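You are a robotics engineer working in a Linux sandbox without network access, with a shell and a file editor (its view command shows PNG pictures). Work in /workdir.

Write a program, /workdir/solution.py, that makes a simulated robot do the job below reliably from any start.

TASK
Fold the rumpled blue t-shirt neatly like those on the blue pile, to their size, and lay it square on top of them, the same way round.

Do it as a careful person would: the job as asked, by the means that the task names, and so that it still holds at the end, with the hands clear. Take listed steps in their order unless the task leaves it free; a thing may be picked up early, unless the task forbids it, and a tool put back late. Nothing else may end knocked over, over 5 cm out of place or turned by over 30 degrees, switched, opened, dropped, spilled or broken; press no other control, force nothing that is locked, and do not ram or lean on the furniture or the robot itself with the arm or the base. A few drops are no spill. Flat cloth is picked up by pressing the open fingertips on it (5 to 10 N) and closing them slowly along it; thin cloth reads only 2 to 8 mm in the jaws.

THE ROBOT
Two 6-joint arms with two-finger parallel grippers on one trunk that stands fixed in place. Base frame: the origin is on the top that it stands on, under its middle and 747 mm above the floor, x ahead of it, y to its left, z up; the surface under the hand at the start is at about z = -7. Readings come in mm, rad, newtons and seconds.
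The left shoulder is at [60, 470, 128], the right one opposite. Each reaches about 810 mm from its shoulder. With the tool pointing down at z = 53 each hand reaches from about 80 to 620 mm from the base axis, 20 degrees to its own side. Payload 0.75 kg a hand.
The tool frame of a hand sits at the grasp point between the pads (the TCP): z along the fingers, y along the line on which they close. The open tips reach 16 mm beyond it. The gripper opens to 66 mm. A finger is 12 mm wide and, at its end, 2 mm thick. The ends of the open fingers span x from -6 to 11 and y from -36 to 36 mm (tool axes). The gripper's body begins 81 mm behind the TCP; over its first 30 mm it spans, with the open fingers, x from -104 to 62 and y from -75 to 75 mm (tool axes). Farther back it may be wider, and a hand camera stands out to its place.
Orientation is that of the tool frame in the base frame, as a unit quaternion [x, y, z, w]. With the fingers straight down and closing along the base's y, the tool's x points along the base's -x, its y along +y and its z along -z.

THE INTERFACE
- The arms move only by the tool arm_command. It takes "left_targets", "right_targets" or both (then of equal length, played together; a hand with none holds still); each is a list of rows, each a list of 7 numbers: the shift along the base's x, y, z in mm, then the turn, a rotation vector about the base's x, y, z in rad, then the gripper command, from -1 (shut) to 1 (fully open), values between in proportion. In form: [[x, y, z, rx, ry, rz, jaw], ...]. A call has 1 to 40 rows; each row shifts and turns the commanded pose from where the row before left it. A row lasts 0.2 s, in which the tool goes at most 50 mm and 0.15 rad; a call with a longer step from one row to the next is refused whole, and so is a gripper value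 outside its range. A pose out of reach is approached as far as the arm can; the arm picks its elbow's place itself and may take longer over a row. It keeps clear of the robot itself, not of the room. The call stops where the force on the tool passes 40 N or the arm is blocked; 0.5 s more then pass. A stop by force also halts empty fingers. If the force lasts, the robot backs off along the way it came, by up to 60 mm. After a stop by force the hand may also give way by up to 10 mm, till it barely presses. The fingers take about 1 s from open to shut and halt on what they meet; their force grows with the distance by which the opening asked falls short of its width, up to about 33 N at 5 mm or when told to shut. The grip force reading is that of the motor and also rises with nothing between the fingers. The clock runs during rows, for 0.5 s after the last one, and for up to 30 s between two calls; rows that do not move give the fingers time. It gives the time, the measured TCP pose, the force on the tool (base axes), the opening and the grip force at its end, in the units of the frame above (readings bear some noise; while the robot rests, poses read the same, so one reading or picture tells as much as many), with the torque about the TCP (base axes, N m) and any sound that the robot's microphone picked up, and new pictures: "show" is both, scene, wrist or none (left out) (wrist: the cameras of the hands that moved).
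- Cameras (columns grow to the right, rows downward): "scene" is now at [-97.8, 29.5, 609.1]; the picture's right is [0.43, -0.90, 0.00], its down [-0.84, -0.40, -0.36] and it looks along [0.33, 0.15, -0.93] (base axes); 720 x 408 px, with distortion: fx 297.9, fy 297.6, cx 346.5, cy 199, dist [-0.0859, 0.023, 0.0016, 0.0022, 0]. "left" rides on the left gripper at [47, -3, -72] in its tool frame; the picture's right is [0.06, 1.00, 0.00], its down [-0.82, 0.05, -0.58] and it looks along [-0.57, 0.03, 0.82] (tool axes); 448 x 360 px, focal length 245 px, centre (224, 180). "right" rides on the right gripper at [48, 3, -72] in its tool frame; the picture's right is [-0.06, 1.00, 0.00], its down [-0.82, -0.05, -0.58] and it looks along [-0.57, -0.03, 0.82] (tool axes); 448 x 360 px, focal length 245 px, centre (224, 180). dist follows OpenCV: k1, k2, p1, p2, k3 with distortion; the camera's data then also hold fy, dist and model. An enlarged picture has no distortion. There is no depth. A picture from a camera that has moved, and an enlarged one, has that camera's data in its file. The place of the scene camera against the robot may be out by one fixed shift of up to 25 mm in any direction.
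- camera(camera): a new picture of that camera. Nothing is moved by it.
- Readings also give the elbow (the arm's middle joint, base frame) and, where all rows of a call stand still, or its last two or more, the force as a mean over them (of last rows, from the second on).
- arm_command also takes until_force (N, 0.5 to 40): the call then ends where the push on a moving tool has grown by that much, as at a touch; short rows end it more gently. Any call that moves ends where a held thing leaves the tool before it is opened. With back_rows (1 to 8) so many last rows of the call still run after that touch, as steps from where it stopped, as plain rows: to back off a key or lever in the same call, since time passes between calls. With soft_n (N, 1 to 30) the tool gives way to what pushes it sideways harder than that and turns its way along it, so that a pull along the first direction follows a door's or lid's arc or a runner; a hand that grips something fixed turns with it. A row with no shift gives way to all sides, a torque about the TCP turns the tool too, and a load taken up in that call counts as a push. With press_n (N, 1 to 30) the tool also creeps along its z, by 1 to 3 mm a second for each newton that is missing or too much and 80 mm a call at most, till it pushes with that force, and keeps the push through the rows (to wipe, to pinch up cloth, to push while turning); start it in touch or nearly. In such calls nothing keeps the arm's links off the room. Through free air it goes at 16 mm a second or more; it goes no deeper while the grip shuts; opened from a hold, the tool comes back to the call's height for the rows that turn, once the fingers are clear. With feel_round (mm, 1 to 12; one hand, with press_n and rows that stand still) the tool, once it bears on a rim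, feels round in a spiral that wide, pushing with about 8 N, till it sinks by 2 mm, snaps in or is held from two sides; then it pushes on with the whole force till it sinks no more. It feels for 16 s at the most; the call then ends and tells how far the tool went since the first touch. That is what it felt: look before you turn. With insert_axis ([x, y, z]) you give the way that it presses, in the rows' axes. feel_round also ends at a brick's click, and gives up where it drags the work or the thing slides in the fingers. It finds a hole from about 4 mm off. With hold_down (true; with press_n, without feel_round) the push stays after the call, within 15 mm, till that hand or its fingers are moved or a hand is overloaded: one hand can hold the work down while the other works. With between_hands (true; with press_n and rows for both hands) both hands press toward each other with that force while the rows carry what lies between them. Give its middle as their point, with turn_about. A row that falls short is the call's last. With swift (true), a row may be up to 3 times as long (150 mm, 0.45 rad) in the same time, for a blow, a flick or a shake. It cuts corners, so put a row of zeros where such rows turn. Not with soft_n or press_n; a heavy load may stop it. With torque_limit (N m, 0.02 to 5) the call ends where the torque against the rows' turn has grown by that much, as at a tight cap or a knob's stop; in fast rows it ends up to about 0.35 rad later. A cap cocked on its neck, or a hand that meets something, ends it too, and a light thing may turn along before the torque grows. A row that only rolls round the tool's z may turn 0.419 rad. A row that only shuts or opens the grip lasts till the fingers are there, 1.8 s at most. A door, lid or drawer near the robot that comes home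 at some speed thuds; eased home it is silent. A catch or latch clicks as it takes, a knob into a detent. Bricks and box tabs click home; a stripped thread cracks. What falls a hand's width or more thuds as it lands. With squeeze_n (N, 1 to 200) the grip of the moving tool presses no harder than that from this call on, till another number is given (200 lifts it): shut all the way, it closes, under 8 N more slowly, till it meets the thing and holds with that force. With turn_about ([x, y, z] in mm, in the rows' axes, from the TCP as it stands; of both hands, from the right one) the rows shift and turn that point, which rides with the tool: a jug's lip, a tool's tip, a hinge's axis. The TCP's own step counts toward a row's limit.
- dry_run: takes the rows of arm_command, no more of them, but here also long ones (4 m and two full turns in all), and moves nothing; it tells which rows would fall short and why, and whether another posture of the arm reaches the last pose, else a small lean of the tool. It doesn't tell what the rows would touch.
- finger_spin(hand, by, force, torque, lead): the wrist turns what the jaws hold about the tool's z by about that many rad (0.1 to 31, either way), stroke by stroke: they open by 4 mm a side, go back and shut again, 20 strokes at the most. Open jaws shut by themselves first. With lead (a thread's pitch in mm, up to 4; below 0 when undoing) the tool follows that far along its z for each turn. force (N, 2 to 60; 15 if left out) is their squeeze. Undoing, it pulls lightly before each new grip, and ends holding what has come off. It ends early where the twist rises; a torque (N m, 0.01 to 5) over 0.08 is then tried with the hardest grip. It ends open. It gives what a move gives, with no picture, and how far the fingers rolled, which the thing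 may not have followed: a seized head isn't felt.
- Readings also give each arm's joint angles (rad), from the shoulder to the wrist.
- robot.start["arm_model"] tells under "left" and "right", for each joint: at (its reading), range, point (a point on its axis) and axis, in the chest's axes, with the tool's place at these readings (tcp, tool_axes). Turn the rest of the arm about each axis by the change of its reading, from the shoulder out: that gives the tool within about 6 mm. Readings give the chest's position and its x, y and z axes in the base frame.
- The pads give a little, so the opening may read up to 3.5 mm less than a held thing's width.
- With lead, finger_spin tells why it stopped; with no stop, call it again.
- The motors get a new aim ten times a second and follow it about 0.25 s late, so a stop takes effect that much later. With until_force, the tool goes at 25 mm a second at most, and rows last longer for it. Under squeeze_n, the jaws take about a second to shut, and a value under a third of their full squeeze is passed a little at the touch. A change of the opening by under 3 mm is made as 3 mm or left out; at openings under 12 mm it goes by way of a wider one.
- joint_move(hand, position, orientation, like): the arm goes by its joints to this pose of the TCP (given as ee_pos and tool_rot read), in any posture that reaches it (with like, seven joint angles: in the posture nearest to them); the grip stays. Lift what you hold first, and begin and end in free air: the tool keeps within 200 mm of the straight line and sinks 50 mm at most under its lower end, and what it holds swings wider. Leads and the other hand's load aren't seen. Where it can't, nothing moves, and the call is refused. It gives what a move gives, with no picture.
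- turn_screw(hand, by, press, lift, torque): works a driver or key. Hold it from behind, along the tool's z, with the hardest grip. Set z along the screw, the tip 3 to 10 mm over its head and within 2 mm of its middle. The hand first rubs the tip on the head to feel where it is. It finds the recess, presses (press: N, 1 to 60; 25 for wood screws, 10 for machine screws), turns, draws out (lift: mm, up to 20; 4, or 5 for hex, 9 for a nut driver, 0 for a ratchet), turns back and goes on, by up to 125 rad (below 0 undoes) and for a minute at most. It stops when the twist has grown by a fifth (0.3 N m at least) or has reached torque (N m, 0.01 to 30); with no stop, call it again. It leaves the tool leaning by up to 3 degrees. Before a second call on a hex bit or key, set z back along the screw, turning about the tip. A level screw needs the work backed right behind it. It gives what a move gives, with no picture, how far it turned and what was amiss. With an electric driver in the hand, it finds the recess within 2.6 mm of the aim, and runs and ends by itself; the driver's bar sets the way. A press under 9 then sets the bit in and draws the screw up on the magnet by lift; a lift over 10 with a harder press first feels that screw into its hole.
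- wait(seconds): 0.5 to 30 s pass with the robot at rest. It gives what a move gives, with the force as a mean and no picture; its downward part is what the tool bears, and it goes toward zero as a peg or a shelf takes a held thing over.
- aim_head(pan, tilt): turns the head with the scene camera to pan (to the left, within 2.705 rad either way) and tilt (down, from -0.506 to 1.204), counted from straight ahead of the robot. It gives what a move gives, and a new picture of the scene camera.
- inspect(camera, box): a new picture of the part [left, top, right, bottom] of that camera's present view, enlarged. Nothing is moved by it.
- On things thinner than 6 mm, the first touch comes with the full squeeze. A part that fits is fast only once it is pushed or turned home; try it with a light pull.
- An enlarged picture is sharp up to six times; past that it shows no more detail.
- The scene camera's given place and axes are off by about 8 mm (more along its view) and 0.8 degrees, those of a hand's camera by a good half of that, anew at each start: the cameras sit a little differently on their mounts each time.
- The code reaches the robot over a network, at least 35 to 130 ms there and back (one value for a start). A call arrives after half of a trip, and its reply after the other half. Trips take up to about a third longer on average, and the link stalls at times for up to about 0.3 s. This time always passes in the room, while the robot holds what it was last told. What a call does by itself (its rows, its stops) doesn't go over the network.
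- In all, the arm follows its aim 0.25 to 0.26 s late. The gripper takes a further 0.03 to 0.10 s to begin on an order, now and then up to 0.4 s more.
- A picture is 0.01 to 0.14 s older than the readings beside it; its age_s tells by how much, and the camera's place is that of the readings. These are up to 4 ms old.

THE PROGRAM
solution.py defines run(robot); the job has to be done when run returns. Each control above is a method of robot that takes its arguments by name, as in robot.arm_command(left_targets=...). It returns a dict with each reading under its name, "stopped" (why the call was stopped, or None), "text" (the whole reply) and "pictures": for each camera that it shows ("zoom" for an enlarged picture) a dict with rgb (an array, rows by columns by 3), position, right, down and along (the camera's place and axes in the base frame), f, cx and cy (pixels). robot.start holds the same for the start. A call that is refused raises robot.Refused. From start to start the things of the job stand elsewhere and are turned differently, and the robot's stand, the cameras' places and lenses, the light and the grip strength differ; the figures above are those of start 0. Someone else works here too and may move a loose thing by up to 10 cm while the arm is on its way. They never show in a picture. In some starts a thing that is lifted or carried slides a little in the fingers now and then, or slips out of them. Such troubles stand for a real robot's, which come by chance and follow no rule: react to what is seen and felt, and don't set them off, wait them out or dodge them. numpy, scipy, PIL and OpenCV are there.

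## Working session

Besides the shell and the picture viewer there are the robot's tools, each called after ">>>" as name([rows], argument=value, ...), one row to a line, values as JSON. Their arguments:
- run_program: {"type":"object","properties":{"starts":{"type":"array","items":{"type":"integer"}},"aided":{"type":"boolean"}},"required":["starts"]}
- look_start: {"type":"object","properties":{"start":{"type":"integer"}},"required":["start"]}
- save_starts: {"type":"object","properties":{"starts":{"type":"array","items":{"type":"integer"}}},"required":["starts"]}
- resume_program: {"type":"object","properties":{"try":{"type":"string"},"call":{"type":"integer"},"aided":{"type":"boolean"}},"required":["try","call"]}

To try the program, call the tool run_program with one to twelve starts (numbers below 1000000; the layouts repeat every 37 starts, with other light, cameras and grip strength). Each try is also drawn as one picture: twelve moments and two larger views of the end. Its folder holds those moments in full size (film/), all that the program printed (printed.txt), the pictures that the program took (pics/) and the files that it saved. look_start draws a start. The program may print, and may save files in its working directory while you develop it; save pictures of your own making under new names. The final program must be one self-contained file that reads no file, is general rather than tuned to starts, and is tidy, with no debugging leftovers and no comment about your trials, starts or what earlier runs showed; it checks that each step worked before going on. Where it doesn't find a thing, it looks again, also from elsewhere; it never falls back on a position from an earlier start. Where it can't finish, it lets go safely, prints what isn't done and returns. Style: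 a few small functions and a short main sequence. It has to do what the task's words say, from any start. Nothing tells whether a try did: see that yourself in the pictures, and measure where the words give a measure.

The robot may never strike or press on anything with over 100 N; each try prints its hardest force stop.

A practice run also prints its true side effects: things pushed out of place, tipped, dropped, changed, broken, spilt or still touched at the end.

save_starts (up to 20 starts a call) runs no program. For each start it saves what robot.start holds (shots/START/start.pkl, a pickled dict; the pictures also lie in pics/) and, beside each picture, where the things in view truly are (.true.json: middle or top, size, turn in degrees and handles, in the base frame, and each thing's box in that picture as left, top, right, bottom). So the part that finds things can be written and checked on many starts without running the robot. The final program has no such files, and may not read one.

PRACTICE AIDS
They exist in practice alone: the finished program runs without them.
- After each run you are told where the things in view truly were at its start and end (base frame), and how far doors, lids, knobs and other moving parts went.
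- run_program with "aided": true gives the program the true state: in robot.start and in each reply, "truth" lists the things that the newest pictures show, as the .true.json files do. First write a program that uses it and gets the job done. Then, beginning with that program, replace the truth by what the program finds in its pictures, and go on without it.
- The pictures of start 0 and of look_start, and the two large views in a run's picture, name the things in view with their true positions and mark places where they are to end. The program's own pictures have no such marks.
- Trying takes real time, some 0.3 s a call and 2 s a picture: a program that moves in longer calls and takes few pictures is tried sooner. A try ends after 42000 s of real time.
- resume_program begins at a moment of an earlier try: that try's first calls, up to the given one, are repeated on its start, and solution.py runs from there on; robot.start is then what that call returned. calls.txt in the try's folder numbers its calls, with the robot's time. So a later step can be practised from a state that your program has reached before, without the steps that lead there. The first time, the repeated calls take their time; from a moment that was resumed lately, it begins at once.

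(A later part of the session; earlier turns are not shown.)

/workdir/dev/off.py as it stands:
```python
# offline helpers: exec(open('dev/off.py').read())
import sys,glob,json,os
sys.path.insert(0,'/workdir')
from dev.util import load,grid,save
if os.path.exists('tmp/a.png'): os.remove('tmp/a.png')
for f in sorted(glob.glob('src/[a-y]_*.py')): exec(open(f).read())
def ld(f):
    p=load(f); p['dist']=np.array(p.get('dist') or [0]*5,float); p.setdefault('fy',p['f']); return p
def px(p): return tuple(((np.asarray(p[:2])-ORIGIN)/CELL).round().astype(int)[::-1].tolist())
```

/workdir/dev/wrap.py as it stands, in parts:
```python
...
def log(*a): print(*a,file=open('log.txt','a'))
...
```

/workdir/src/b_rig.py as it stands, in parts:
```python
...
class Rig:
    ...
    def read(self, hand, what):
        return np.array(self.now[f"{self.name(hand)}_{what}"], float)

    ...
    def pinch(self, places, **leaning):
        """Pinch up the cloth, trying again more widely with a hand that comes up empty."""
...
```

```bash
cd /workdir && cat dev/mk.py dev/j4.py dev/wrap.py dev/sum.sh dev/tops.py dev/zoom.py dev/fake.py dev/sub.py; ls runs | tail -20; nproc
```

```text
# usage: mk.py dev/jN.py [run call]  -> solution.py = src/[a-y]_*.py + dev/wrap.py + job (+ saved survey state for resuming)
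import sys,glob,zlib,base64
s=''.join(open(f).read() for f in sorted(glob.glob('src/[a-y]_*.py')))+open('dev/wrap.py').read()+open(sys.argv[1]).read()
if len(sys.argv)>2: s+='\nSTATE=(%r,%d)\n'%(base64.b64encode(zlib.compress(open(f'runs/{sys.argv[2]}/state.pkl','rb').read())),int(sys.argv[3]))
compile(s,'s','exec'); open('solution.py','w').write(s)
def job(rig):
    if rig.pile is None: survey(rig)
    for i in range(1):
        try:
            open_out(rig,HANDS[(i+1)%2]); break
        except Setback as e: log('SETBACK',e)
    else: return
    log('== fold_side'); fold_side(rig)
    log('== fold_half'); fold_half(rig)
    log('== stack'); stack(rig)
    Pile(rig,rig.pile.top+20)


# ================================================================ DEV ONLY
import time as _time, sys as _sys, traceback as _tb, pickle as _pk
_T0=_time.time(); _N=[0]
def log(*a): print(*a,file=open('log.txt','a'))
def _where():
    f=_sys._getframe(2); n=[]
    while f and f.f_code.co_name not in('run','job'):
        if f.f_code.co_name[0] not in '_<': n.append(f.f_code.co_name)
        f=f.f_back
    return '.'.join([x for x in n[::-1] if x!='follow'][-3:])
def _state(s,hands=()):
    r=s.now; t=[t for t in r.get('truth') or [] if 'own_corners' in t]
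    I=lambda v:str(np.round(v).astype(int).tolist()).replace(' ','')
    return ' '.join([f"#{_N[0]} t{r['time']} r{_time.time()-_T0:.0f} {(r['stopped'] or '')[:80]}"]+[f"|{h[0]} {I(s.tip(h))} h{s.heading(h):.0f} t{np.degrees(np.arccos(np.clip(-s.rot(h).apply([0,0,1])[2],-1,1))):.0f} F{I(s.read(h,'force')*s.mirror)} g{s.read(h,'finger_gap')}" for h in hands]+[' T'+I(np.array(t[0]['own_corners']+[t[0]['neck']])*s.mirror) if t else ''])
class _Count:
    def __init__(s,r): s._r=r
    def __getattr__(s,k):
        v=getattr(s._r,k)
        if k in('start','Refused'): return v
        def f(**kw): _N[0]+=1; return v(**kw)
        return f
_play=Rig.play
def _p(s,rows,**o):
    t0=s.now['time']; _play(s,rows,**o); log(_where(),_state(s,rows))
    n=len(list(rows.values())[0])
    if s.now['time']-t0<.2*n+.2: log('SHORT',_N[0],n,s.now['text'][-300:].replace('\n',' '))
    t=[t for t in s.now.get('truth') or [] if 'yaw' in t and 'folded' in t['name'] and 'own_corners' not in t]
    if t:
        t=max(t,key=lambda t:t['centre'][2]); p=np.r_[t['centre'],t['yaw']]
        if p[2]>38 and abs(p-_top.setdefault(0,p)).max()>2: log('PILE MOVED',_N[0],_where(),p-_top[0]); _top[0]=p
_top={}
Rig.play=_p
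def _save(name,im): cv2.imwrite(f'v{_N[0]:03d}_{name}.png',np.ascontiguousarray(np.nan_to_num(im).clip(0,255).astype(np.uint8)[:,:,::-1]))
_last={}
def _px(p): return (int(CELLS[1]-1-round((p[1]-ORIGIN[1])/CELL)),int(CELLS[0]-1-round((p[0]-ORIGIN[0])/CELL)))
def _flush(): cv2.imwrite(_last['name'],_last['im'][70:410,110:570,::-1])
_sv=shirt_view
def shirt_view(rig,*a,**k):
    view,mask=_sv(rig,*a,**k); im=np.ascontiguousarray(np.nan_to_num(view).astype(np.uint8)[::-1,::-1])
    np.savez_compressed(f'm{_N[0]:03d}.npz',mask=mask,view=np.nan_to_num(view).astype(np.uint8))
    for x in range(-100,600,100):
        for y in range(-500,400,100): cv2.drawMarker(im,_px((x,y)),(255,255,0) if x*y else (255,255,255),0,3)
    _last.update(im=im,name=f'v{_N[0]:03d}_top.png'); _flush(); return view,mask
def mark(pts,col=(255,0,255)):
    for p in np.reshape(pts,(-1,2)): cv2.circle(_last['im'],_px(p),1,col,-1)
    _flush()
_press=Rig.press
def _pr(s,places,opening,*a,**k):
    if _last:
        for h,(p,hd) in places.items():
            d=unit(hd+90)*opening/2; cv2.line(_last['im'],_px(p-d),_px(p+d),(255,0,0) if h==R else (0,255,0),1)
        _flush()
    return _press(s,places,opening,*a,**k)
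Rig.press=_pr
_init=Shirt.__init__
def _i(s,*a,**k):
    _init(s,*a,**k); log('shirt',round(s.match,2),s.pose.round(),round(s.misfit,1),'up' if s.face_up else 'down',s.area)
    for p in s.pose[:2]+turned(RIM[::2],s.pose[2]): cv2.circle(_last['im'],_px(p),0,(255,0,255),-1)
    _flush()
Shirt.__init__=_i
_nh=next_hold
def next_hold(rig,shirt):
    r=_nh(rig,shirt); log('HOLD spots',[shirt.spot(rig.tip(h)[:2]).round().tolist() for h in HANDS],'->',r and (r[0].tolist(),list(r[1]))); return r
_fi=Folded.__init__
def _f(s,*a,**k):
    _fi(s,*a,**k); log('FOLDED turn',s.turn,'near,far,right,left',np.round([s.near,s.far,s.right,s.left]),'size',round(s.far-s.near),round(s.left-s.right))
Folded.__init__=_f
_survey=survey
def survey(rig):
    _survey(rig); p=rig.pile
    log('survey',rig.mirror[1],np.round(rig.edge,2),'pile',p.middle.round(),round(p.collar,1),round(p.width),round(p.length),round(p.top,1),'table',round(rig.table,1))
    _pk.dump({k:(dict(v.__dict__,shadow=np.packbits(v.shadow)) if k=='pile' else v) for k,v in rig.__dict__.items() if k not in('robot','now','scene','opening')},open('state.pkl','wb'))
def resumed(robot,state,n):
    import zlib,base64
    rig=Rig(robot); st=_pk.loads(zlib.decompress(base64.b64decode(state))); _N[0]=n
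    p=Pile.__new__(Pile); p.__dict__=st['pile']; p.shadow=np.unpackbits(p.shadow)[:CELLS[0]*CELLS[1]].reshape(CELLS)>0; st['pile']=p; rig.__dict__.update(st)
    open('state.pkl','wb').write(zlib.decompress(base64.b64decode(state)))
    rig.aim(1.15); rig.opening={h:0 if rig.read(h,'finger_gap')<18 else float(rig.read(h,'finger_gap')) for h in HANDS}
    return rig
STATE=None
def run(robot):
    robot=_Count(robot)
    try:
        rig=resumed(robot,*STATE) if STATE else Rig(robot)
        job(rig)
    except Exception as e:
        log('FAILED',_tb.format_exc()[-700:] if not isinstance(e,Setback) else e)
for d in runs/$1_*; do echo "--- $d $(grep -o '#[0-9]* t[0-9.]* r[0-9]*' $d/log.txt | tail -1)"; grep -v '^[a-z_.]* #[0-9]* t[0-9.]* r[0-9]*  |' $d/log.txt | cut -c1-${2:-170} | sed 's/\.0\([],]\)/\1/g; s/np.float64//g; s/, /,/g; s/  */ /g'; done
# usage: tops.py ncols scale run:slice ...  e.g. 030_start38:-8:   (cropped top views) -> tmp/a.png
import sys,glob,os
sys.path.insert(0,'/workdir')
from dev.util import *
if os.path.exists('tmp/a.png'): os.remove('tmp/a.png')
ims=[]; s=float(sys.argv[2])
for a in sys.argv[3:]:
    r,*sl=a.split(':')
    for d in sorted(glob.glob('runs/'+r)):
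      for f in sorted(glob.glob(d+'/v*top.png'))[slice(*[int(x) if x else None for x in sl or ['']])]:
        im=np.ascontiguousarray(cv2.imread(f)[20:280,70:390,::-1]); im=cv2.resize(im,None,fx=s,fy=s,interpolation=cv2.INTER_AREA if s<1 else cv2.INTER_CUBIC)
        cv2.putText(im,f[5:-8].replace('_start',':'),(3,12),0,0.4,(255,255,255),1); ims.append(im)
save('tmp/a.png',grid(ims,int(sys.argv[1])))
# usage: zoom.py ncols size spec...  spec = run:index:x,y,z,half  (index into that run's zoom pictures) -> rectified crop at 1 px/mm-ish
exec(open('dev/off.py').read())
ims=[]; n=int(sys.argv[2])
for a in sys.argv[3:]:
    r,i,c=a.split(':'); x,y,z,h=map(float,c.split(','))
    f=sorted(glob.glob(f'runs/{r}/pics/*_zoom.png'))[int(i)]; cam=ld(f[:-4]) if 0 else ld(f)
    t=np.linspace(h,-h,n); g=np.stack(np.meshgrid(x+t,y+t,indexing='ij'),-1)
    im=np.nan_to_num(sample(cam,at_height(g,z))); im=np.ascontiguousarray((255*(im/255)**.8).astype(np.uint8))
    cv2.putText(im,r+':'+i,(3,12),0,0.4,(255,255,255),1); ims.append(im)
save('tmp/a.png',grid(ims,int(sys.argv[1])))
# kinematic smoke test of the motion code: python3 dev/fake.py [pilex piley collar E]
exec(open('dev/off.py').read())
import pickle
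a=[float(v) for v in sys.argv[1:5] if v!='-q'] or [176,163,186,420]
POSES=[]
class Fake:
    def __init__(s):
        s.start={'time':0,'stopped':None}
        for h in HANDS: s.start.update({h+'_ee_pos':np.array([300,480*OUT[h],240.]),h+'_tool_rot':[0,1,0,0],h+'_finger_gap':40})
        s.n=dict(s.start)
    def arm_command(s,**k):
        out=[]
        for h in HANDS:
            rows=k.get(h+'_targets') or []
            for r in rows:
                assert length(r[:3])<=50 and length(r[3:6])<=.15,r
                s.n[h+'_ee_pos']=s.n[h+'_ee_pos']+r[:3]; s.n[h+'_tool_rot']=(Rotation.from_rotvec(r[3:6])*Rotation.from_quat(s.n[h+'_tool_rot'])).as_quat(); s.n[h+'_finger_gap']=max(33*(r[6]+1),2)
            n=len(rows) or 0
        return dict(s.n)
rig=Rig(Fake()); rig.edge=(a[3],0.0)
P=Pile.__new__(Pile); P.__dict__=dict(top=58,middle=np.array(a[:2]),width=189,length=229,collar=wrap(a[2]),side=a[1]-100,shadow=GRID[...,0]>1e9); rig.pile=P
Pile=lambda *k:P
_poses=Rig.poses
def poses(s,stage):
    r=_poses(s,stage); POSES.append(r); t=[]
    for h,(p,q) in r.items():
        z=q.apply([0,0,1]); o=s.options(h,*stage[h]); i=np.argmin((o[0]*q.inv()).magnitude())
        e=(q*DOWN.inv()).as_euler('ZXY',degrees=True)
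        t.append(f"{h[0]} {p.round().astype(int).tolist()} h{e[0]:.0f} r{e[1]:.0f} p{-e[2]:.0f} c{o[1][i]:.0f}")
    if '-q' not in sys.argv: print('  ',' | '.join(t))
    return r
Rig.poses=poses
def poly(pts):
    m=np.zeros(CELLS,np.uint8); cv2.fillPoly(m,[np.int32([px(p) for p in pts])],1); return m>0
M=[]
def shirt_view(rig,*k): return None,(M.pop(0) if len(M)>1 else M[0])
X=min(a[3]-30,370)+15; Y=min(a[1]-95-45,70)+20
def rect(x0,x1,y0,y1): return poly([[x0,y0],[x1,y0],[x1,y1],[x0,y1]])
M[:]=[poly([[X-95+min(u,95),Y-v] for u,v in RIM]),rect(X-190,X,Y-418,Y)]
print('fold_side'); fold_side(rig)
F=min(P.side-60,50)
M[:]=[rect(X-190,X,Y-418,Y),rect(X-190,X,F-229,Y),rect(X-190,X,F-229,F)]
print('fold_half'); fold_half(rig)
print('stack'); stack(rig)
def sub(p,*pairs):
    s=open(p).read()
    for a,b in zip(pairs[::2],pairs[1::2]):
        assert a in s,(p,a); s=s.replace(a,b)
    open(p,'w').write(s)
def func(p,name,new):
    """replace a top-level def/class or a method"""
    import re
    s=open(p).read(); m=re.search(r'^( *)(def|class) '+name+r'\b',s,re.M); ind=len(m.group(1))
    e=re.search(r'\n\n+(?= {0,%d}\S)'%ind,s[m.end():]); end=m.end()+e.start() if e else len(s.rstrip('\n'))
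    open(p,'w').write(s[:m.start()]+new.strip('\n')+s[end:])
024_start58
025_start45
026_start45
027_start45
028_start37
028_start38
028_start39
028_start40
028_start42
028_start43
028_start45
028_start58
029_start38
029_start40
029_start45
029_start58
030_start38
030_start40
030_start45
030_start58
2
```

```bash
cd /workdir && python3 dev/mk.py dev/j4.py && grep -n "firsts, depths" solution.py && tail -12 solution.py
```

```text
527:    firsts, depths = ([70, -40], [235, 305]) if crease else ([70, 50], [255, 255])
537:        xs = [np.interp(z, [8, depth - 15, depth + 15], [last, first + 75, first]) for first, depth in zip(firsts, depths)]
        log('FAILED',_tb.format_exc()[-700:] if not isinstance(e,Setback) else e)
def job(rig):
    if rig.pile is None: survey(rig)
    for i in range(1):
        try:
            open_out(rig,HANDS[(i+1)%2]); break
        except Setback as e: log('SETBACK',e)
    else: return
    log('== fold_side'); fold_side(rig)
    log('== fold_half'); fold_half(rig)
    log('== stack'); stack(rig)
    Pile(rig,rig.pile.top+20)
```

>>> run_program(starts=[38,40,45,58], aided=true)

```text
start 38: the program ran to its end; ended at 209 s after 112 calls; force stops 0; side effects: none; picture: runs/031_start38/film.png
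truly, at the start (base frame, mm): rumpled blue t-shirt middle [289.0, -128.0, 25.0], its own corners (two of the hem, then the upper outer ends) [[274.0, -117.0, 1.0], [291.0, -182.0, 1.0], [302.0, -222.0, 5.0], [246.0, -39.0, 0.0]], the middle of its top edge [258.0, -239.0, 1.0], 24% lying open; folded blue t-shirt middle [255.0, 279.0, 52.0], turned 90.0 degrees; folded blue t-shirt middle [242.0, 280.0, 30.0], turned 92.0 degrees; folded blue t-shirt middle [251.0, 277.0, 10.0], turned 89.0 degrees
truly, at the end (base frame, mm): rumpled blue t-shirt middle [274.0, 266.0, 75.0], its own corners (two of the hem, then the upper outer ends) [[257.0, 181.0, 15.0], [214.0, 347.0, 66.0], [216.0, 271.0, 66.0], [222.0, 253.0, 69.0]], the middle of its top edge [148.0, 251.0, 64.0], 32% lying open; folded blue t-shirt middle [255.0, 280.0, 52.0], turned 90.0 degrees; folded blue t-shirt middle [242.0, 280.0, 30.0], turned 91.0 degrees; folded blue t-shirt middle [251.0, 277.0, 10.0], turned 89.0 degrees

start 40: the program ran to its end; ended at 221 s after 113 calls; force stops 0; side effects: none; picture: runs/031_start40/film.png
truly, at the start (base frame, mm): rumpled blue t-shirt middle [228.0, -202.0, 24.0], its own corners (two of the hem, then the upper outer ends) [[209.0, -200.0, 0.0], [257.0, -247.0, 0.0], [288.0, -276.0, 4.0], [145.0, -148.0, 0.0]], the middle of its top edge [259.0, -313.0, 0.0], 24% lying open; folded blue t-shirt middle [240.0, 218.0, 51.0], turned 91.0 degrees; folded blue t-shirt middle [227.0, 218.0, 29.0], turned 92.0 degrees; folded blue t-shirt middle [235.0, 215.0, 9.0], turned 89.0 degrees
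truly, at the end (base frame, mm): rumpled blue t-shirt middle [265.0, 204.0, 74.0], its own corners (two of the hem, then the upper outer ends) [[175.0, 120.0, 64.0], [177.0, 308.0, 64.0], [222.0, 206.0, 78.0], [211.0, 222.0, 75.0]], the middle of its top edge [155.0, 215.0, 63.0], 29% lying open; folded blue t-shirt middle [239.0, 219.0, 51.0], turned 91.0 degrees; folded blue t-shirt middle [226.0, 219.0, 29.0], turned 92.0 degrees; folded blue t-shirt middle [235.0, 215.0, 9.0], turned 89.0 degrees

start 45: the program ran to its end; ended at 59 s after 32 calls; force stops 0; side effects: shop shirt is still touched; picture: runs/031_start45/film.png
truly, at the start (base frame, mm): rumpled blue t-shirt middle [295.0, -241.0, 19.0], its own corners (two of the hem, then the upper outer ends) [[276.0, -239.0, -5.0], [324.0, -285.0, -5.0], [355.0, -314.0, -1.0], [212.0, -188.0, -6.0]], the middle of its top edge [326.0, -351.0, -5.0], 24% lying open; folded blue t-shirt middle [176.0, 163.0, 45.0], turned 96.0 degrees
truly, at the end (base frame, mm): rumpled blue t-shirt middle [370.0, -88.0, 8.0], its own corners (two of the hem, then the upper outer ends) [[244.0, -110.0, -5.0], [395.0, 96.0, 25.0], [381.0, 122.0, 9.0], [423.0, -305.0, 1.0]], the middle of its top edge [315.0, -128.0, 0.0], 35% lying open; folded blue t-shirt middle [172.0, 160.0, 3.0], turned 95.0 degrees; folded blue t-shirt middle [176.0, 163.0, 45.0], turned 96.0 degrees; folded blue t-shirt middle [163.0, 162.0, 24.0], turned 97.0 degrees

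start 58: the program ran to its end; ended at 232 s after 113 calls; force stops 0; side effects: none; picture: runs/031_start58/film.png
truly, at the start (base frame, mm): rumpled blue t-shirt middle [279.0, -72.0, 22.0], its own corners (two of the hem, then the upper outer ends) [[260.0, -68.0, -2.0], [304.0, -118.0, -2.0], [333.0, -150.0, 2.0], [200.0, -12.0, -3.0]], the middle of its top edge [301.0, -184.0, -2.0], 24% lying open; folded blue t-shirt middle [237.0, 298.0, 49.0], turned 93.0 degrees; folded blue t-shirt middle [224.0, 298.0, 27.0], turned 94.0 degrees; folded blue t-shirt middle [233.0, 295.0, 7.0], turned 91.0 degrees
truly, at the end (base frame, mm): rumpled blue t-shirt middle [281.0, 280.0, 73.0], its own corners (two of the hem, then the upper outer ends) [[257.0, 206.0, 64.0], [186.0, 342.0, 67.0], [213.0, 269.0, 73.0], [230.0, 284.0, 83.0]], the middle of its top edge [166.0, 254.0, 61.0], 28% lying open; folded blue t-shirt middle [237.0, 298.0, 49.0], turned 93.0 degrees; folded blue t-shirt middle [224.0, 298.0, 27.0], turned 94.0 degrees; folded blue t-shirt middle [233.0, 295.0, 7.0], turned 91.0 degrees
```

```bash
cd /workdir && bash dev/sum.sh 031 150 && python3 dev/tops.py 5 0.9 031_start38:: 031_start45::
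```

```text
--- runs/031_start38 #111 t208.7 r1149
survey 1.0 [ 4.84e+02 -1.00e-02] pile [256. 280.] -178.6 185 223 59.2 table -4.0
shirt 0.99 [543. 109. 130.] 2.7 up 69900.0
HOLD spots [[157,24],[-193,314]] -> ([[152,0],[105,382]],['right'])
shirt 0.97 [ 248. 61. -170.] 3.6 down 90544.0
HOLD spots [[-128,5],[-70,376]] -> ([[105,20],[105,382]],['left','right'])
shirt 0.97 [ 297. 91. -177.] 4.2 up 80132.0
HOLD spots [[-77,18],[-59,392]] -> ([[105,20],[105,382]],['left','right'])
== fold_side
FOLDED turn 0.5 near,far,right,left [ 102. 400. -344. 85.] size 298 429
FOLDED turn 0.5 near,far,right,left [ 140. 385. -336. 55.] size 245 391
FOLDED turn -1.0 near,far,right,left [ 201. 386. -330. 76.] size 185 406
== fold_half
FOLDED turn -1.0 near,far,right,left [ 201. 385. -328. 94.] size 184 422
FOLDED turn -1.0 near,far,right,left [ 202. 375. -180. 179.] size 173 359
== stack
FOLDED turn -1.5 near,far,right,left [ 196. 377. -188. 40.] size 181 228
--- runs/031_start40 #112 t221.2 r1231
survey 1.0 [ 4.68e+02 -2.00e-02] pile [241. 217.] -178.9 188 223 58.3 table -4.0
shirt 0.97 [543. 57. 131.] 2.3 up 69184.0
HOLD spots [[150,29],[-174,301]] -> ([[152,0],[105,382]],['right'])
shirt 0.93 [ 262. 67. -173.] 6.8 down 85920.0
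HOLD spots [[-114,3],[-74,375]] -> ([[105,20],[105,382]],['left','right'])
shirt 0.96 [ 293. 95. -177.] 4.9 up 83196.0
HOLD spots [[-79,20],[-67,392]] -> ([[105,20],[105,382]],['left','right'])
== fold_side
FOLDED turn 2.5 near,far,right,left [ 81. 387. -361. 69.] size 306 430
FOLDED turn 2.5 near,far,right,left [ 121. 378. -355. 52.] size 256 406
FOLDED turn 1.5 near,far,right,left [ 201. 380. -352. 64.] size 179 416
== fold_half
FOLDED turn 3.0 near,far,right,left [ 196. 378. -361. 65.] size 182 426
FOLDED turn 3.0 near,far,right,left [ 186. 373. -189. 108.] size 187 296
== stack
FOLDED turn -2.5 near,far,right,left [ 192. 377. -165. 46.] size 185 211
--- runs/031_start45 #31 t58.8 r321
survey 1.0 [ 4.2e+02 -1.1e-01] pile [176. 162.] -172.9 192 230 54.7 table -4.0
shirt 0.87 [ 301. 7. -117.] 4.4 up 18364.0
HOLD spots [[-132,19],[220,251]] -> None
SETBACK the shirt does not lie open
--- runs/031_start58 #112 t231.5 r1316
survey 1.0 [ 4.8e+02 -5.0e-02] pile [238. 299.] -175.9 187 227 56.5 table -4.0
shirt 0.97 [543. 148. 133.] 3.3 up 66140.0
HOLD spots [[153,35],[-190,324]] -> ([[152,0],[105,382]],['right'])
shirt 0.92 [ 255. 74. -171.] 8.1 down 85408.0
HOLD spots [[-116,2],[-73,374]] -> ([[105,20],[105,382]],['left','right'])
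shirt 0.97 [ 309. 111. -178.] 4.3 up 79708.0
HOLD spots [[-63,22],[-69,395]] -> ([[105,20],[105,382]],['left','right'])
== fold_side
FOLDED turn 3.0 near,far,right,left [ 92. 395. -346. 83.] size 304 429
FOLDED turn 3.0 near,far,right,left [ 132. 383. -338. 74.] size 250 411
FOLDED turn 2.0 near,far,right,left [ 198. 384. -335. 84.] size 186 418
== fold_half
FOLDED turn 2.5 near,far,right,left [ 198. 382. -337. 89.] size 184 426
FOLDED turn 2.5 near,far,right,left [ 200. 308. -194. 132.] size 108 326
== stack
FOLDED turn 2.0 near,far,right,left [ 193. 380. -198. 19.] size 187 217
```

View /workdir/tmp/a.png

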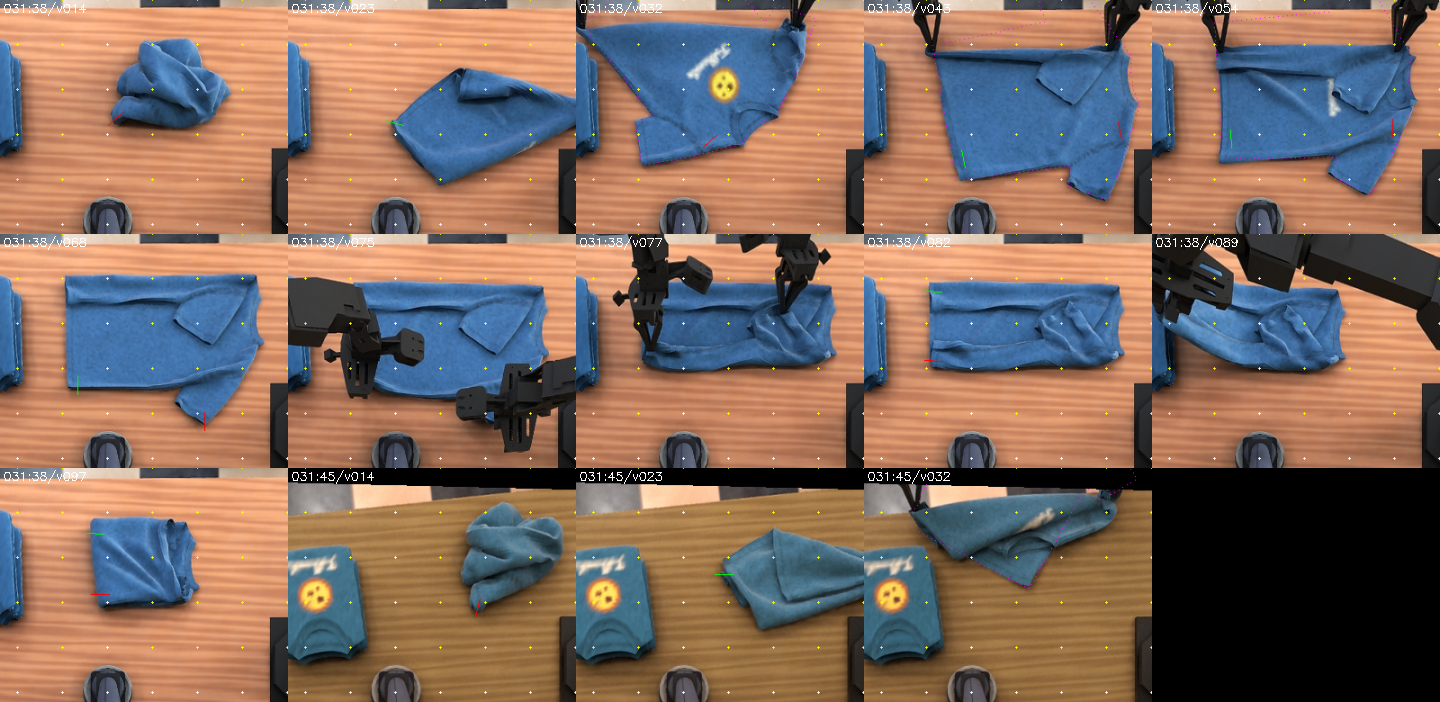

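```bash
cd /workdir && python3 dev/zoom.py 3 420 031_start38:-3:290,-75,10,170 031_start40:-3:285,-60,10,170 031_start58:-3:290,-85,10,170 031_start38:-1:256,280,75,170 031_start40:-1:241,217,75,170 031_start58:-1:238,299,75,170
```

```text
(no output)
```

View /workdir/tmp/a.png

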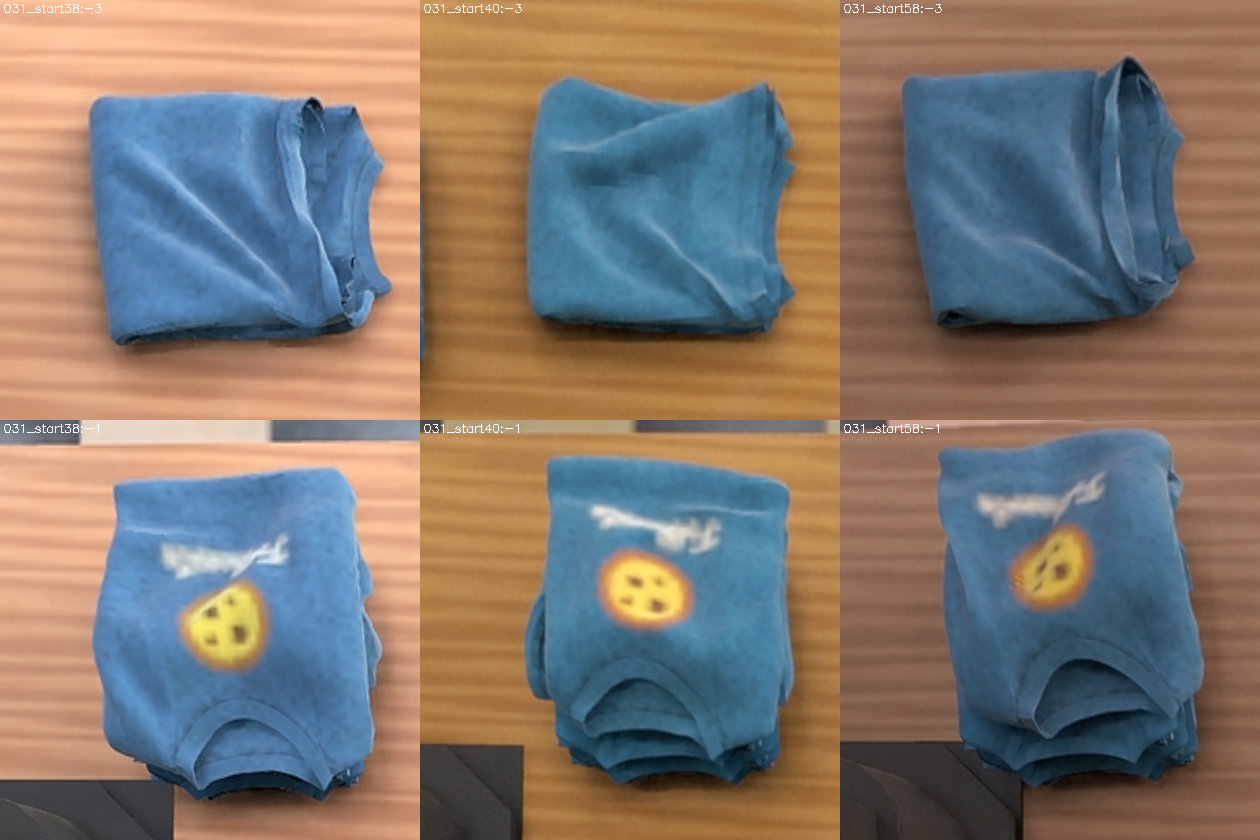

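```bash
cd /workdir && for s in 40 58; do sed -n '/== fold_half/,$p' runs/031_start$s/log.txt | sed 's/ r[0-9]*  / /; s/ F\[[-0-9,]*\]//g; s/^fold_half\.//; s/^stack\.//' | cut -c1-200; done
```

```text
== fold_half
FOLDED turn 3.0 near,far,right,left [ 196.  378. -361.   65.] size 182 426
pinch.press.move #84 t167.2 |l [360,84,47] h3 t8 g40.0 |r [204,67,49] h3 t13 g40.3  T[[220,77,11],[325,88,7],[252,-231,12],[336,-238,15],[297,-333,0]]
pinch.press.move #85 t168.4 |l [356,82,8] h3 t9 g40.0 |r [201,70,8] h3 t12 g40.3  T[[219,77,11],[325,88,7],[252,-231,12],[336,-238,15],[297,-333,0]]
pinch.press.grip #86 t170.1 |l [356,80,1] h3 t9 g39.4 |r [202,72,0] h3 t12 g40.7  T[[220,78,10],[326,87,7],[252,-231,12],[335,-236,15],[297,-333,0]]
pinch.grip #87 t171.5 |l [356,75,2] h3 t9 g3.8 |r [206,71,1] h3 t12 g3.1  T[[219,72,26],[335,79,15],[246,-218,12],[328,-222,15],[286,-322,0]]
pinch.shift #88 t172.3 |l [349,86,6] h2 t11 g3.6 |r [204,64,6] h2 t12 g2.9  T[[218,65,31],[328,88,20],[247,-217,12],[329,-219,15],[290,-319,0]]
move #89 t175.3 |l [360,166,159] h3 t3 g3.4 |r [199,165,163] h3 t31 g2.9  T[[213,156,178],[336,169,169],[229,-58,12],[311,-64,15],[267,-163,0]]
FOLDED turn 3.0 near,far,right,left [ 186.  373. -189.  108.] size 187 296
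move #91 t179.4 |l [349,-104,47] h3 t26 g3.4 |r [195,-123,40] h4 t20 g2.9  T[[208,-120,67],[324,-99,51],[230,-56,11],[313,-66,14],[265,-160,0]]
move #92 t180.9 |l [349,-128,21] h3 t26 g3.4 |r [196,-140,25] h3 t15 g2.9  T[[210,-138,50],[325,-122,25],[230,-62,11],[314,-75,15],[265,-166,0]]
release.grip #93 t181.9 |l [349,-129,21] h3 t27 g26.5 |r [196,-141,24] h3 t15 g25.9  T[[213,-153,41],[324,-124,29],[230,-62,11],[314,-75,14],[264,-166,0]]
release.move #94 t183.0 |l [353,-152,24] h3 t33 g26.5 |r [198,-164,30] h3 t18 g25.9  T[[213,-168,13],[335,-169,26],[230,-62,11],[314,-75,15],[264,-166,0]]
release.move #95 t184.5 |l [338,-135,83] h4 t29 g26.5 |r [184,-165,118] h3 t9 g25.9  T[[213,-168,8],[337,-173,16],[230,-62,11],[314,-75,15],[264,-166,0]]
park.move #96 t188.4 |l [304,475,269] h-45 t5 g26.5 |r [297,-475,251] h45 t3 g25.9  T[[213,-168,8],[337,-173,16],[230,-62,11],[314,-75,15],[264,-166,0]]
== stack
FOLDED turn -2.5 near,far,right,left [ 192.  377. -165.   46.] size 185 211
pinch.press.move #99 t192.4 |l [354,27,52] h-2 t8 g39.4 |r [222,24,43] h-3 t40 g40.0  T[[213,-168,8],[337,-173,16],[230,-62,11],[314,-75,15],[264,-166,0]]
pinch.press.move #100 t193.8 |l [354,21,8] h-3 t10 g39.4 |r [219,28,6] h-3 t40 g40.0  T[[213,-167,8],[337,-173,16],[230,-62,11],[314,-75,15],[264,-166,0]]
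pinch.press.grip #101 t195.4 |l [354,20,2] h-3 t11 g40.1 |r [225,29,0] h-2 t40 g40.1  T[[210,-165,8],[337,-173,16],[231,-61,11],[314,-75,15],[264,-166,0]]
pinch.grip #102 t196.8 |l [356,16,3] h-2 t11 g6.7 |r [231,28,1] h-2 t41 g4.9  T[[206,-148,8],[336,-163,17],[234,-51,11],[316,-66,14],[263,-157,0]]
pinch.shift #103 t197.7 |l [351,23,10] h-3 t9 g6.1 |r [227,21,7] h-3 t41 g4.7  T[[212,-151,8],[343,-158,17],[235,-54,11],[317,-63,15],[270,-157,0]]
move #104 t203.9 |l [116,273,333] h89 t3 g5.8 |r [110,155,330] h90 t44 g4.3  T[[124,148,139],[133,286,144],[81,215,204],[114,233,218],[75,226,129]]
move #105 t206.2 |l [104,287,298] h90 t0 g5.8 |r [106,151,280] h90 t43 g4.3  T[[117,149,88],[127,298,111],[80,227,168],[106,246,173],[79,245,92]]
move #106 t207.8 |l [107,285,253] h90 t0 g5.8 |r [106,144,266] h90 t41 g4.3  T[[125,119,77],[122,286,64],[93,197,135],[104,221,127],[88,203,57]]
move #107 t211.1 |l [288,282,137] h90 t1 g5.8 |r [286,141,137] h91 t39 g4.3  T[[164,119,57],[149,296,65],[191,203,76],[195,219,71],[117,214,46]]
move #108 t212.8 |l [328,287,84] h90 t1 g5.8 |r [330,146,90] h90 t39 g4.3  T[[173,119,63],[165,304,65],[213,204,80],[203,221,73],[142,213,63]]
move #109 t214.1 |l [343,284,74] h90 t0 g5.9 |r [340,150,83] h90 t40 g4.5  T[[176,121,66],[178,307,65],[223,208,81],[211,222,76],[155,218,63]]
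release.grip #110 t215.4 |l [345,284,74] h90 t0 g25.9 |r [348,147,79] h90 t40 g26.5  T[[176,120,64],[177,308,64],[222,206,79],[211,222,76],[155,216,63]]
release.move #111 t216.9 |l [347,284,155] h90 t2 g25.9 |r [347,120,129] h90 t37 g26.5  T[[175,120,64],[177,308,64],[222,206,78],[211,222,75],[155,215,63]]
park.move #112 t221.2 |l [303,477,248] h-44 t4 g25.9 |r [303,-477,270] h46 t2 g26.5  T[[175,120,64],[177,308,64],[222,206,78],[211,222,75],[155,215,63]]
== fold_half
FOLDED turn 2.5 near,far,right,left [ 198.  382. -337.   89.] size 184 426
pinch.press.move #84 t174.5 |l [364,108,47] h2 t5 g40.3 |r [202,83,46] h2 t14 g40.3  T[[229,92,11],[325,111,5],[245,-222,3],[334,-216,12],[294,-315,-2]]
pinch.press.move #85 t175.7 |l [361,107,6] h3 t6 g40.3 |r [205,89,6] h3 t12 g40.3  T[[229,93,10],[325,111,5],[245,-222,3],[334,-216,12],[294,-315,-2]]
pinch.press.grip #86 t177.4 |l [362,105,0] h3 t6 g40.0 |r [207,91,0] h3 t12 g40.7  T[[229,95,11],[326,111,5],[245,-222,3],[334,-216,12],[294,-315,-2]]
pinch.grip #87 t178.9 |l [362,103,0] h3 t6 g2.9 |r [210,91,0] h3 t12 g2.9  T[[229,87,23],[338,112,22],[241,-209,3],[329,-197,12],[291,-303,-2]]
pinch.shift #88 t179.7 |l [354,112,6] h2 t8 g2.9 |r [208,86,13] h3 t12 g2.9  T[[228,84,36],[331,118,30],[242,-208,3],[329,-194,12],[293,-301,-2]]
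move #89 t182.5 |l [367,165,157] h3 t0 g2.9 |r [206,154,155] h2 t32 g2.9  T[[222,138,174],[340,170,177],[234,-79,3],[321,-67,12],[283,-174,-2]]
FOLDED turn 2.5 near,far,right,left [ 200.  308. -194.  132.] size 108 326
move #91 t186.3 |l [362,-104,44] h2 t28 g2.9 |r [205,-126,38] h2 t21 g2.9  T[[223,-131,61],[331,-98,52],[235,-82,1],[322,-70,9],[284,-174,-2]]
move #92 t187.9 |l [365,-125,19] h3 t27 g2.9 |r [209,-144,23] h3 t15 g2.9  T[[228,-147,45],[335,-118,32],[234,-91,2],[321,-77,9],[285,-181,-2]]
release.grip #93 t190.4 |l [366,-124,19] h3 t27 g25.6 |r [208,-144,23] h3 t15 g25.9  T[[226,-148,44],[332,-114,30],[234,-91,1],[320,-76,9],[286,-181,-2]]
release.move #94 t191.5 |l [370,-148,22] h3 t34 g25.9 |r [210,-168,28] h3 t18 g25.9  T[[227,-177,17],[342,-162,20],[234,-91,2],[320,-77,9],[286,-181,-2]]
release.move #95 t193.1 |l [354,-133,85] h3 t31 g25.9 |r [195,-169,117] h3 t9 g25.9  T[[228,-176,16],[342,-165,14],[234,-91,2],[320,-76,9],[286,-181,-2]]
park.move #96 t197.0 |l [304,478,267] h-45 t5 g25.9 |r [300,-476,251] h44 t3 g25.9  T[[228,-176,16],[342,-165,14],[234,-91,2],[320,-76,9],[286,-181,-2]]
== stack
FOLDED turn 2.0 near,far,right,left [ 193.  380. -198.   19.] size 187 217
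pinch.press.move #99 t200.9 |l [351,31,51] h2 t8 g40.0 |r [220,5,45] h2 t40 g40.0  T[[228,-176,16],[342,-165,14],[234,-91,2],[320,-76,9],[286,-181,-2]]
pinch.press.move #100 t202.2 |l [354,26,7] h2 t10 g40.0 |r [219,10,6] h2 t40 g40.0  T[[227,-175,17],[342,-165,14],[234,-90,2],[320,-76,9],[286,-181,-2]]
pinch.press.grip #101 t203.8 |l [355,24,1] h2 t10 g40.0 |r [221,12,3] h2 t41 g40.3  T[[226,-173,18],[342,-165,14],[234,-90,2],[320,-76,9],[286,-181,-2]]
pinch.grip #102 t205.1 |l [356,18,2] h2 t12 g6.1 |r [225,12,6] h2 t42 g6.5  T[[221,-157,19],[341,-156,14],[234,-80,2],[321,-69,9],[283,-173,-2]]
pinch.shift #103 t205.9 |l [350,28,7] h2 t9 g5.8 |r [222,4,9] h2 t41 g6.1  T[[229,-161,19],[349,-149,14],[235,-83,2],[322,-65,9],[292,-172,-2]]
move #104 t212.6 |l [103,349,335] h94 t3 g5.8 |r [123,229,324] h95 t62 g5.4  T[[146,232,149],[106,346,150],[100,292,178],[104,298,222],[93,299,118]]
move #105 t215.1 |l [93,359,297] h95 t1 g5.8 |r [118,228,271] h94 t61 g5.4  T[[133,234,96],[103,354,111],[91,305,138],[94,298,166],[81,313,74]]
move #106 t216.7 |l [94,356,251] h94 t0 g5.8 |r [116,216,261] h95 t55 g5.4  T[[145,199,87],[115,338,67],[101,271,104],[99,277,131],[96,264,45]]
move #107 t220.0 |l [278,370,135] h94 t1 g5.8 |r [297,232,145] h95 t67 g5.4  T[[217,211,61],[153,349,61],[175,276,67],[190,289,78],[115,264,50]]
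move #108 t221.9 |l [317,375,82] h94 t1 g5.8 |r [341,241,90] h95 t73 g5.4  T[[243,210,66],[172,349,68],[194,276,78],[215,289,84],[150,260,61]]
move #109 t223.2 |l [328,374,72] h95 t0 g5.8 |r [355,239,81] h94 t72 g5.4  T[[261,207,67],[182,342,67],[213,270,75],[230,285,85],[168,253,61]]
release.grip #110 t224.7 |l [328,374,72] h95 t0 g25.6 |r [359,238,81] h94 t72 g25.9  T[[260,207,67],[182,342,66],[213,270,74],[230,284,84],[168,253,61]]
release.move #111 t226.8 |l [331,375,159] h95 t1 g25.6 |r [354,193,103] h94 t57 g25.6  T[[257,206,64],[186,342,67],[213,269,73],[230,284,83],[166,254,61]]
park.move #112 t231.5 |l [301,479,241] h-45 t4 g25.6 |r [303,-475,274] h47 t2 g25.6  T[[257,206,64],[186,342,67],[213,269,73],[230,284,83],[166,254,61]]
```

```bash
cd /workdir && ls runs/031_start40/pics/*zoom.png | wc -l && python3 dev/zoom.py 3 440 031_start38:7:250,-130,4,240 031_start40:7:250,-140,4,240 031_start58:7:250,-130,4,240 031_start38:10:250,-130,4,240 031_start40:10:250,-140,4,240 031_start58:10:250,-130,4,240
```

```text
15
```

View /workdir/tmp/a.png

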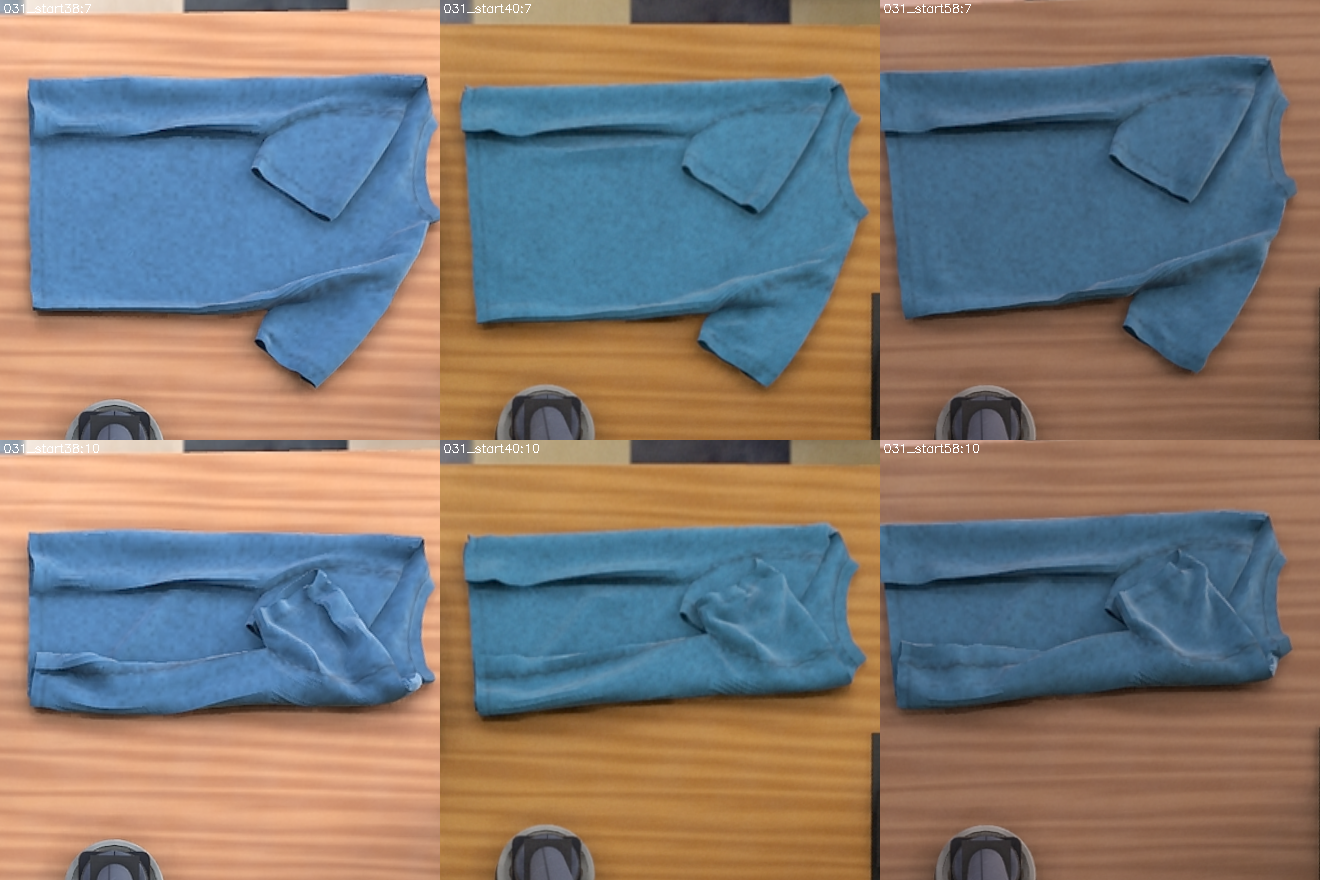

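```bash
cd /workdir && cat > dev/hang.py <<'E'
import re,glob,sys,json,numpy as np
for d in sorted(sum([glob.glob('runs/%s_*'%a) for a in sys.argv[1:]],[])):
    ls=open(d+'/log.txt').read().split('\n')
    def P(l):
        m=re.search(r'\|(.) (\[.*?\]) h(-?\d+) t(\d+) .*?g([\d.]+)',l); t=re.search(r' T(\[.*\])',l)
        return np.array(json.loads(m[2])),int(m[3]),int(m[4]),float(m[5]),np.array(json.loads(t[1])) if t else None
    g=[l for l in ls if l.startswith('take_tip.pinch.grip')]; h=[l for l in ls if 'trail.grip' in l[:30]]
    if not h: continue
    i=ls.index(h[0]); p,hd,t,gap,T=P(ls[ls.index(g[0])-2]); gap=P(g[0])[3]
    a=np.degrees(np.arctan2(*(T[3]-T[4])[1::-1]))
    p2,h2,t2,_,T2=P(h[0]); c,s=np.cos(np.radians(h2)),np.sin(np.radians(h2))
    rel=(T2-p2)@np.array([[c,-s,0],[s,c,0],[0,0,1]])
    T3=P(ls[i+1])[4]
    sh=[l for l in ls if l.startswith('shirt')]
    print(d[5:].replace('_start',':'),'heap',round(a),'h',hd,'rel',round((hd-a+180)%360-180),'t',t,'g',gap,'hang',str(rel[[1,2,0,4]].round().astype(int).tolist()).replace(' ',''),'laid h2-s2',(T3[1]-T3[2]).tolist(),sh[0][-13:] if sh else '')
E
python3 dev/hang.py 028 029 030 031
```

```text
028:37 heap 86 h -27 rel -113 t 0 g 2.3 hang [[-39,33,-444],[37,-78,-213],[6,3,-468],[4,-17,-30]] laid h2-s2 [-92, 276, 1]  down 45476.0
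028:38 heap 95 h 44 rel -51 t 0 g 3.1 hang [[8,-20,-448],[-4,0,-460],[90,-6,-277],[-45,5,-247]] laid h2-s2 [12, 3, 10] .4 up 68084.0
028:39 heap 116 h 68 rel -48 t 0 g 2.9 hang [[52,-33,-446],[9,-39,-458],[46,67,-284],[-39,14,-243]] laid h2-s2 [-7, 19, 17] 9 down 9916.0
028:40 heap 126 h 73 rel -53 t 0 g 6.3 hang [[9,-28,-436],[0,5,-449],[74,-74,-266],[-14,33,-234]] laid h2-s2 [47, 13, 2] .3 up 66316.0
028:42 heap 94 h 46 rel -48 t 1 g 2.9 hang [[11,-31,-445],[7,2,-451],[87,-20,-275],[-26,25,-238]] laid h2-s2 [34, 8, 10]  down 18072.0
028:43 heap 124 h 71 rel -53 t 1 g 0.0 hang [[42,-18,-427],[2,-43,-443],[2,81,-267],[-31,33,-240]] laid h2-s2 [-25, 21, 11]  down 14292.0
028:45 heap 126 h 75 rel -51 t 0 g 6.4 hang [[39,-25,-435],[15,-10,-447],[100,-11,-267],[-20,22,-233]] laid h2-s2 [21, 14, 7] .9 up 67636.0
028:58 heap 122 h 71 rel -51 t 1 g 3.2 hang [[8,-35,-440],[-18,-22,-453],[83,-14,-273],[-34,19,-242]] laid h2-s2 [16, 18, 6] .4 up 69160.0
029:38 heap 95 h 45 rel -50 t 0 g 3.4 hang [[17,-11,-448],[3,10,-459],[94,-8,-276],[-40,8,-247]] laid h2-s2 [33, 22, 12] .4 up 69528.0
029:40 heap 126 h 74 rel -52 t 0 g 6.3 hang [[18,-20,-438],[3,3,-449],[84,-65,-266],[-4,39,-234]] laid h2-s2 [38, 19, 5] .5 up 66308.0
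029:45 heap 126 h 75 rel -51 t 0 g 6.4 hang [[27,-27,-437],[12,-6,-447],[94,-41,-266],[-6,31,-232]] laid h2-s2 [22, 8, 15] .7 up 63240.0
029:58 heap 122 h 72 rel -50 t 0 g 2.9 hang [[6,-30,-445],[-7,-6,-455],[85,-19,-277],[-29,25,-242]] laid h2-s2 [22, 16, 9] .1 up 67804.0
030:38 heap 95 h 45 rel -50 t 1 g 3.2 hang [[1,-7,-448],[0,20,-459],[78,-46,-277],[-48,19,-245]] laid h2-s2 [14, -2, 8] .2 up 74976.0
030:40 heap 126 h 74 rel -52 t 0 g 6.1 hang [[16,-18,-438],[7,10,-449],[84,-64,-267],[-20,31,-236]] laid h2-s2 [46, 3, 5] .8 up 67716.0
030:45 heap 125 h 75 rel -50 t 0 g 3.6 hang [[7,-26,-442],[0,-3,-446],[66,-79,-272],[0,33,-230]] laid h2-s2 [27, 30, 1] 
030:58 heap 122 h 72 rel -50 t 0 g 2.9 hang [[-5,-32,-446],[-2,9,-454],[85,-9,-278],[-34,24,-241]] laid h2-s2 [38, 10, 0] .8 up 68164.0
031:38 heap 95 h 45 rel -50 t 1 g 3.1 hang [[11,-17,-446],[4,8,-459],[89,-15,-275],[-40,15,-248]] laid h2-s2 [17, 18, 10] .7 up 69900.0
031:40 heap 125 h 74 rel -51 t 0 g 4.5 hang [[13,-15,-438],[8,14,-449],[79,-64,-267],[-9,38,-235]] laid h2-s2 [27, 16, 10] .3 up 69184.0
031:45 heap 126 h 75 rel -51 t 0 g 4.8 hang [[34,-26,-435],[15,-7,-446],[98,-5,-264],[-23,11,-232]] laid h2-s2 [27, 9, 13] .4 up 18364.0
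031:58 heap 122 h 72 rel -50 t 0 g 2.9 hang [[-6,-31,-446],[-16,-7,-454],[83,-20,-277],[-27,30,-241]] laid h2-s2 [21, 29, 0] .3 up 66140.0
```

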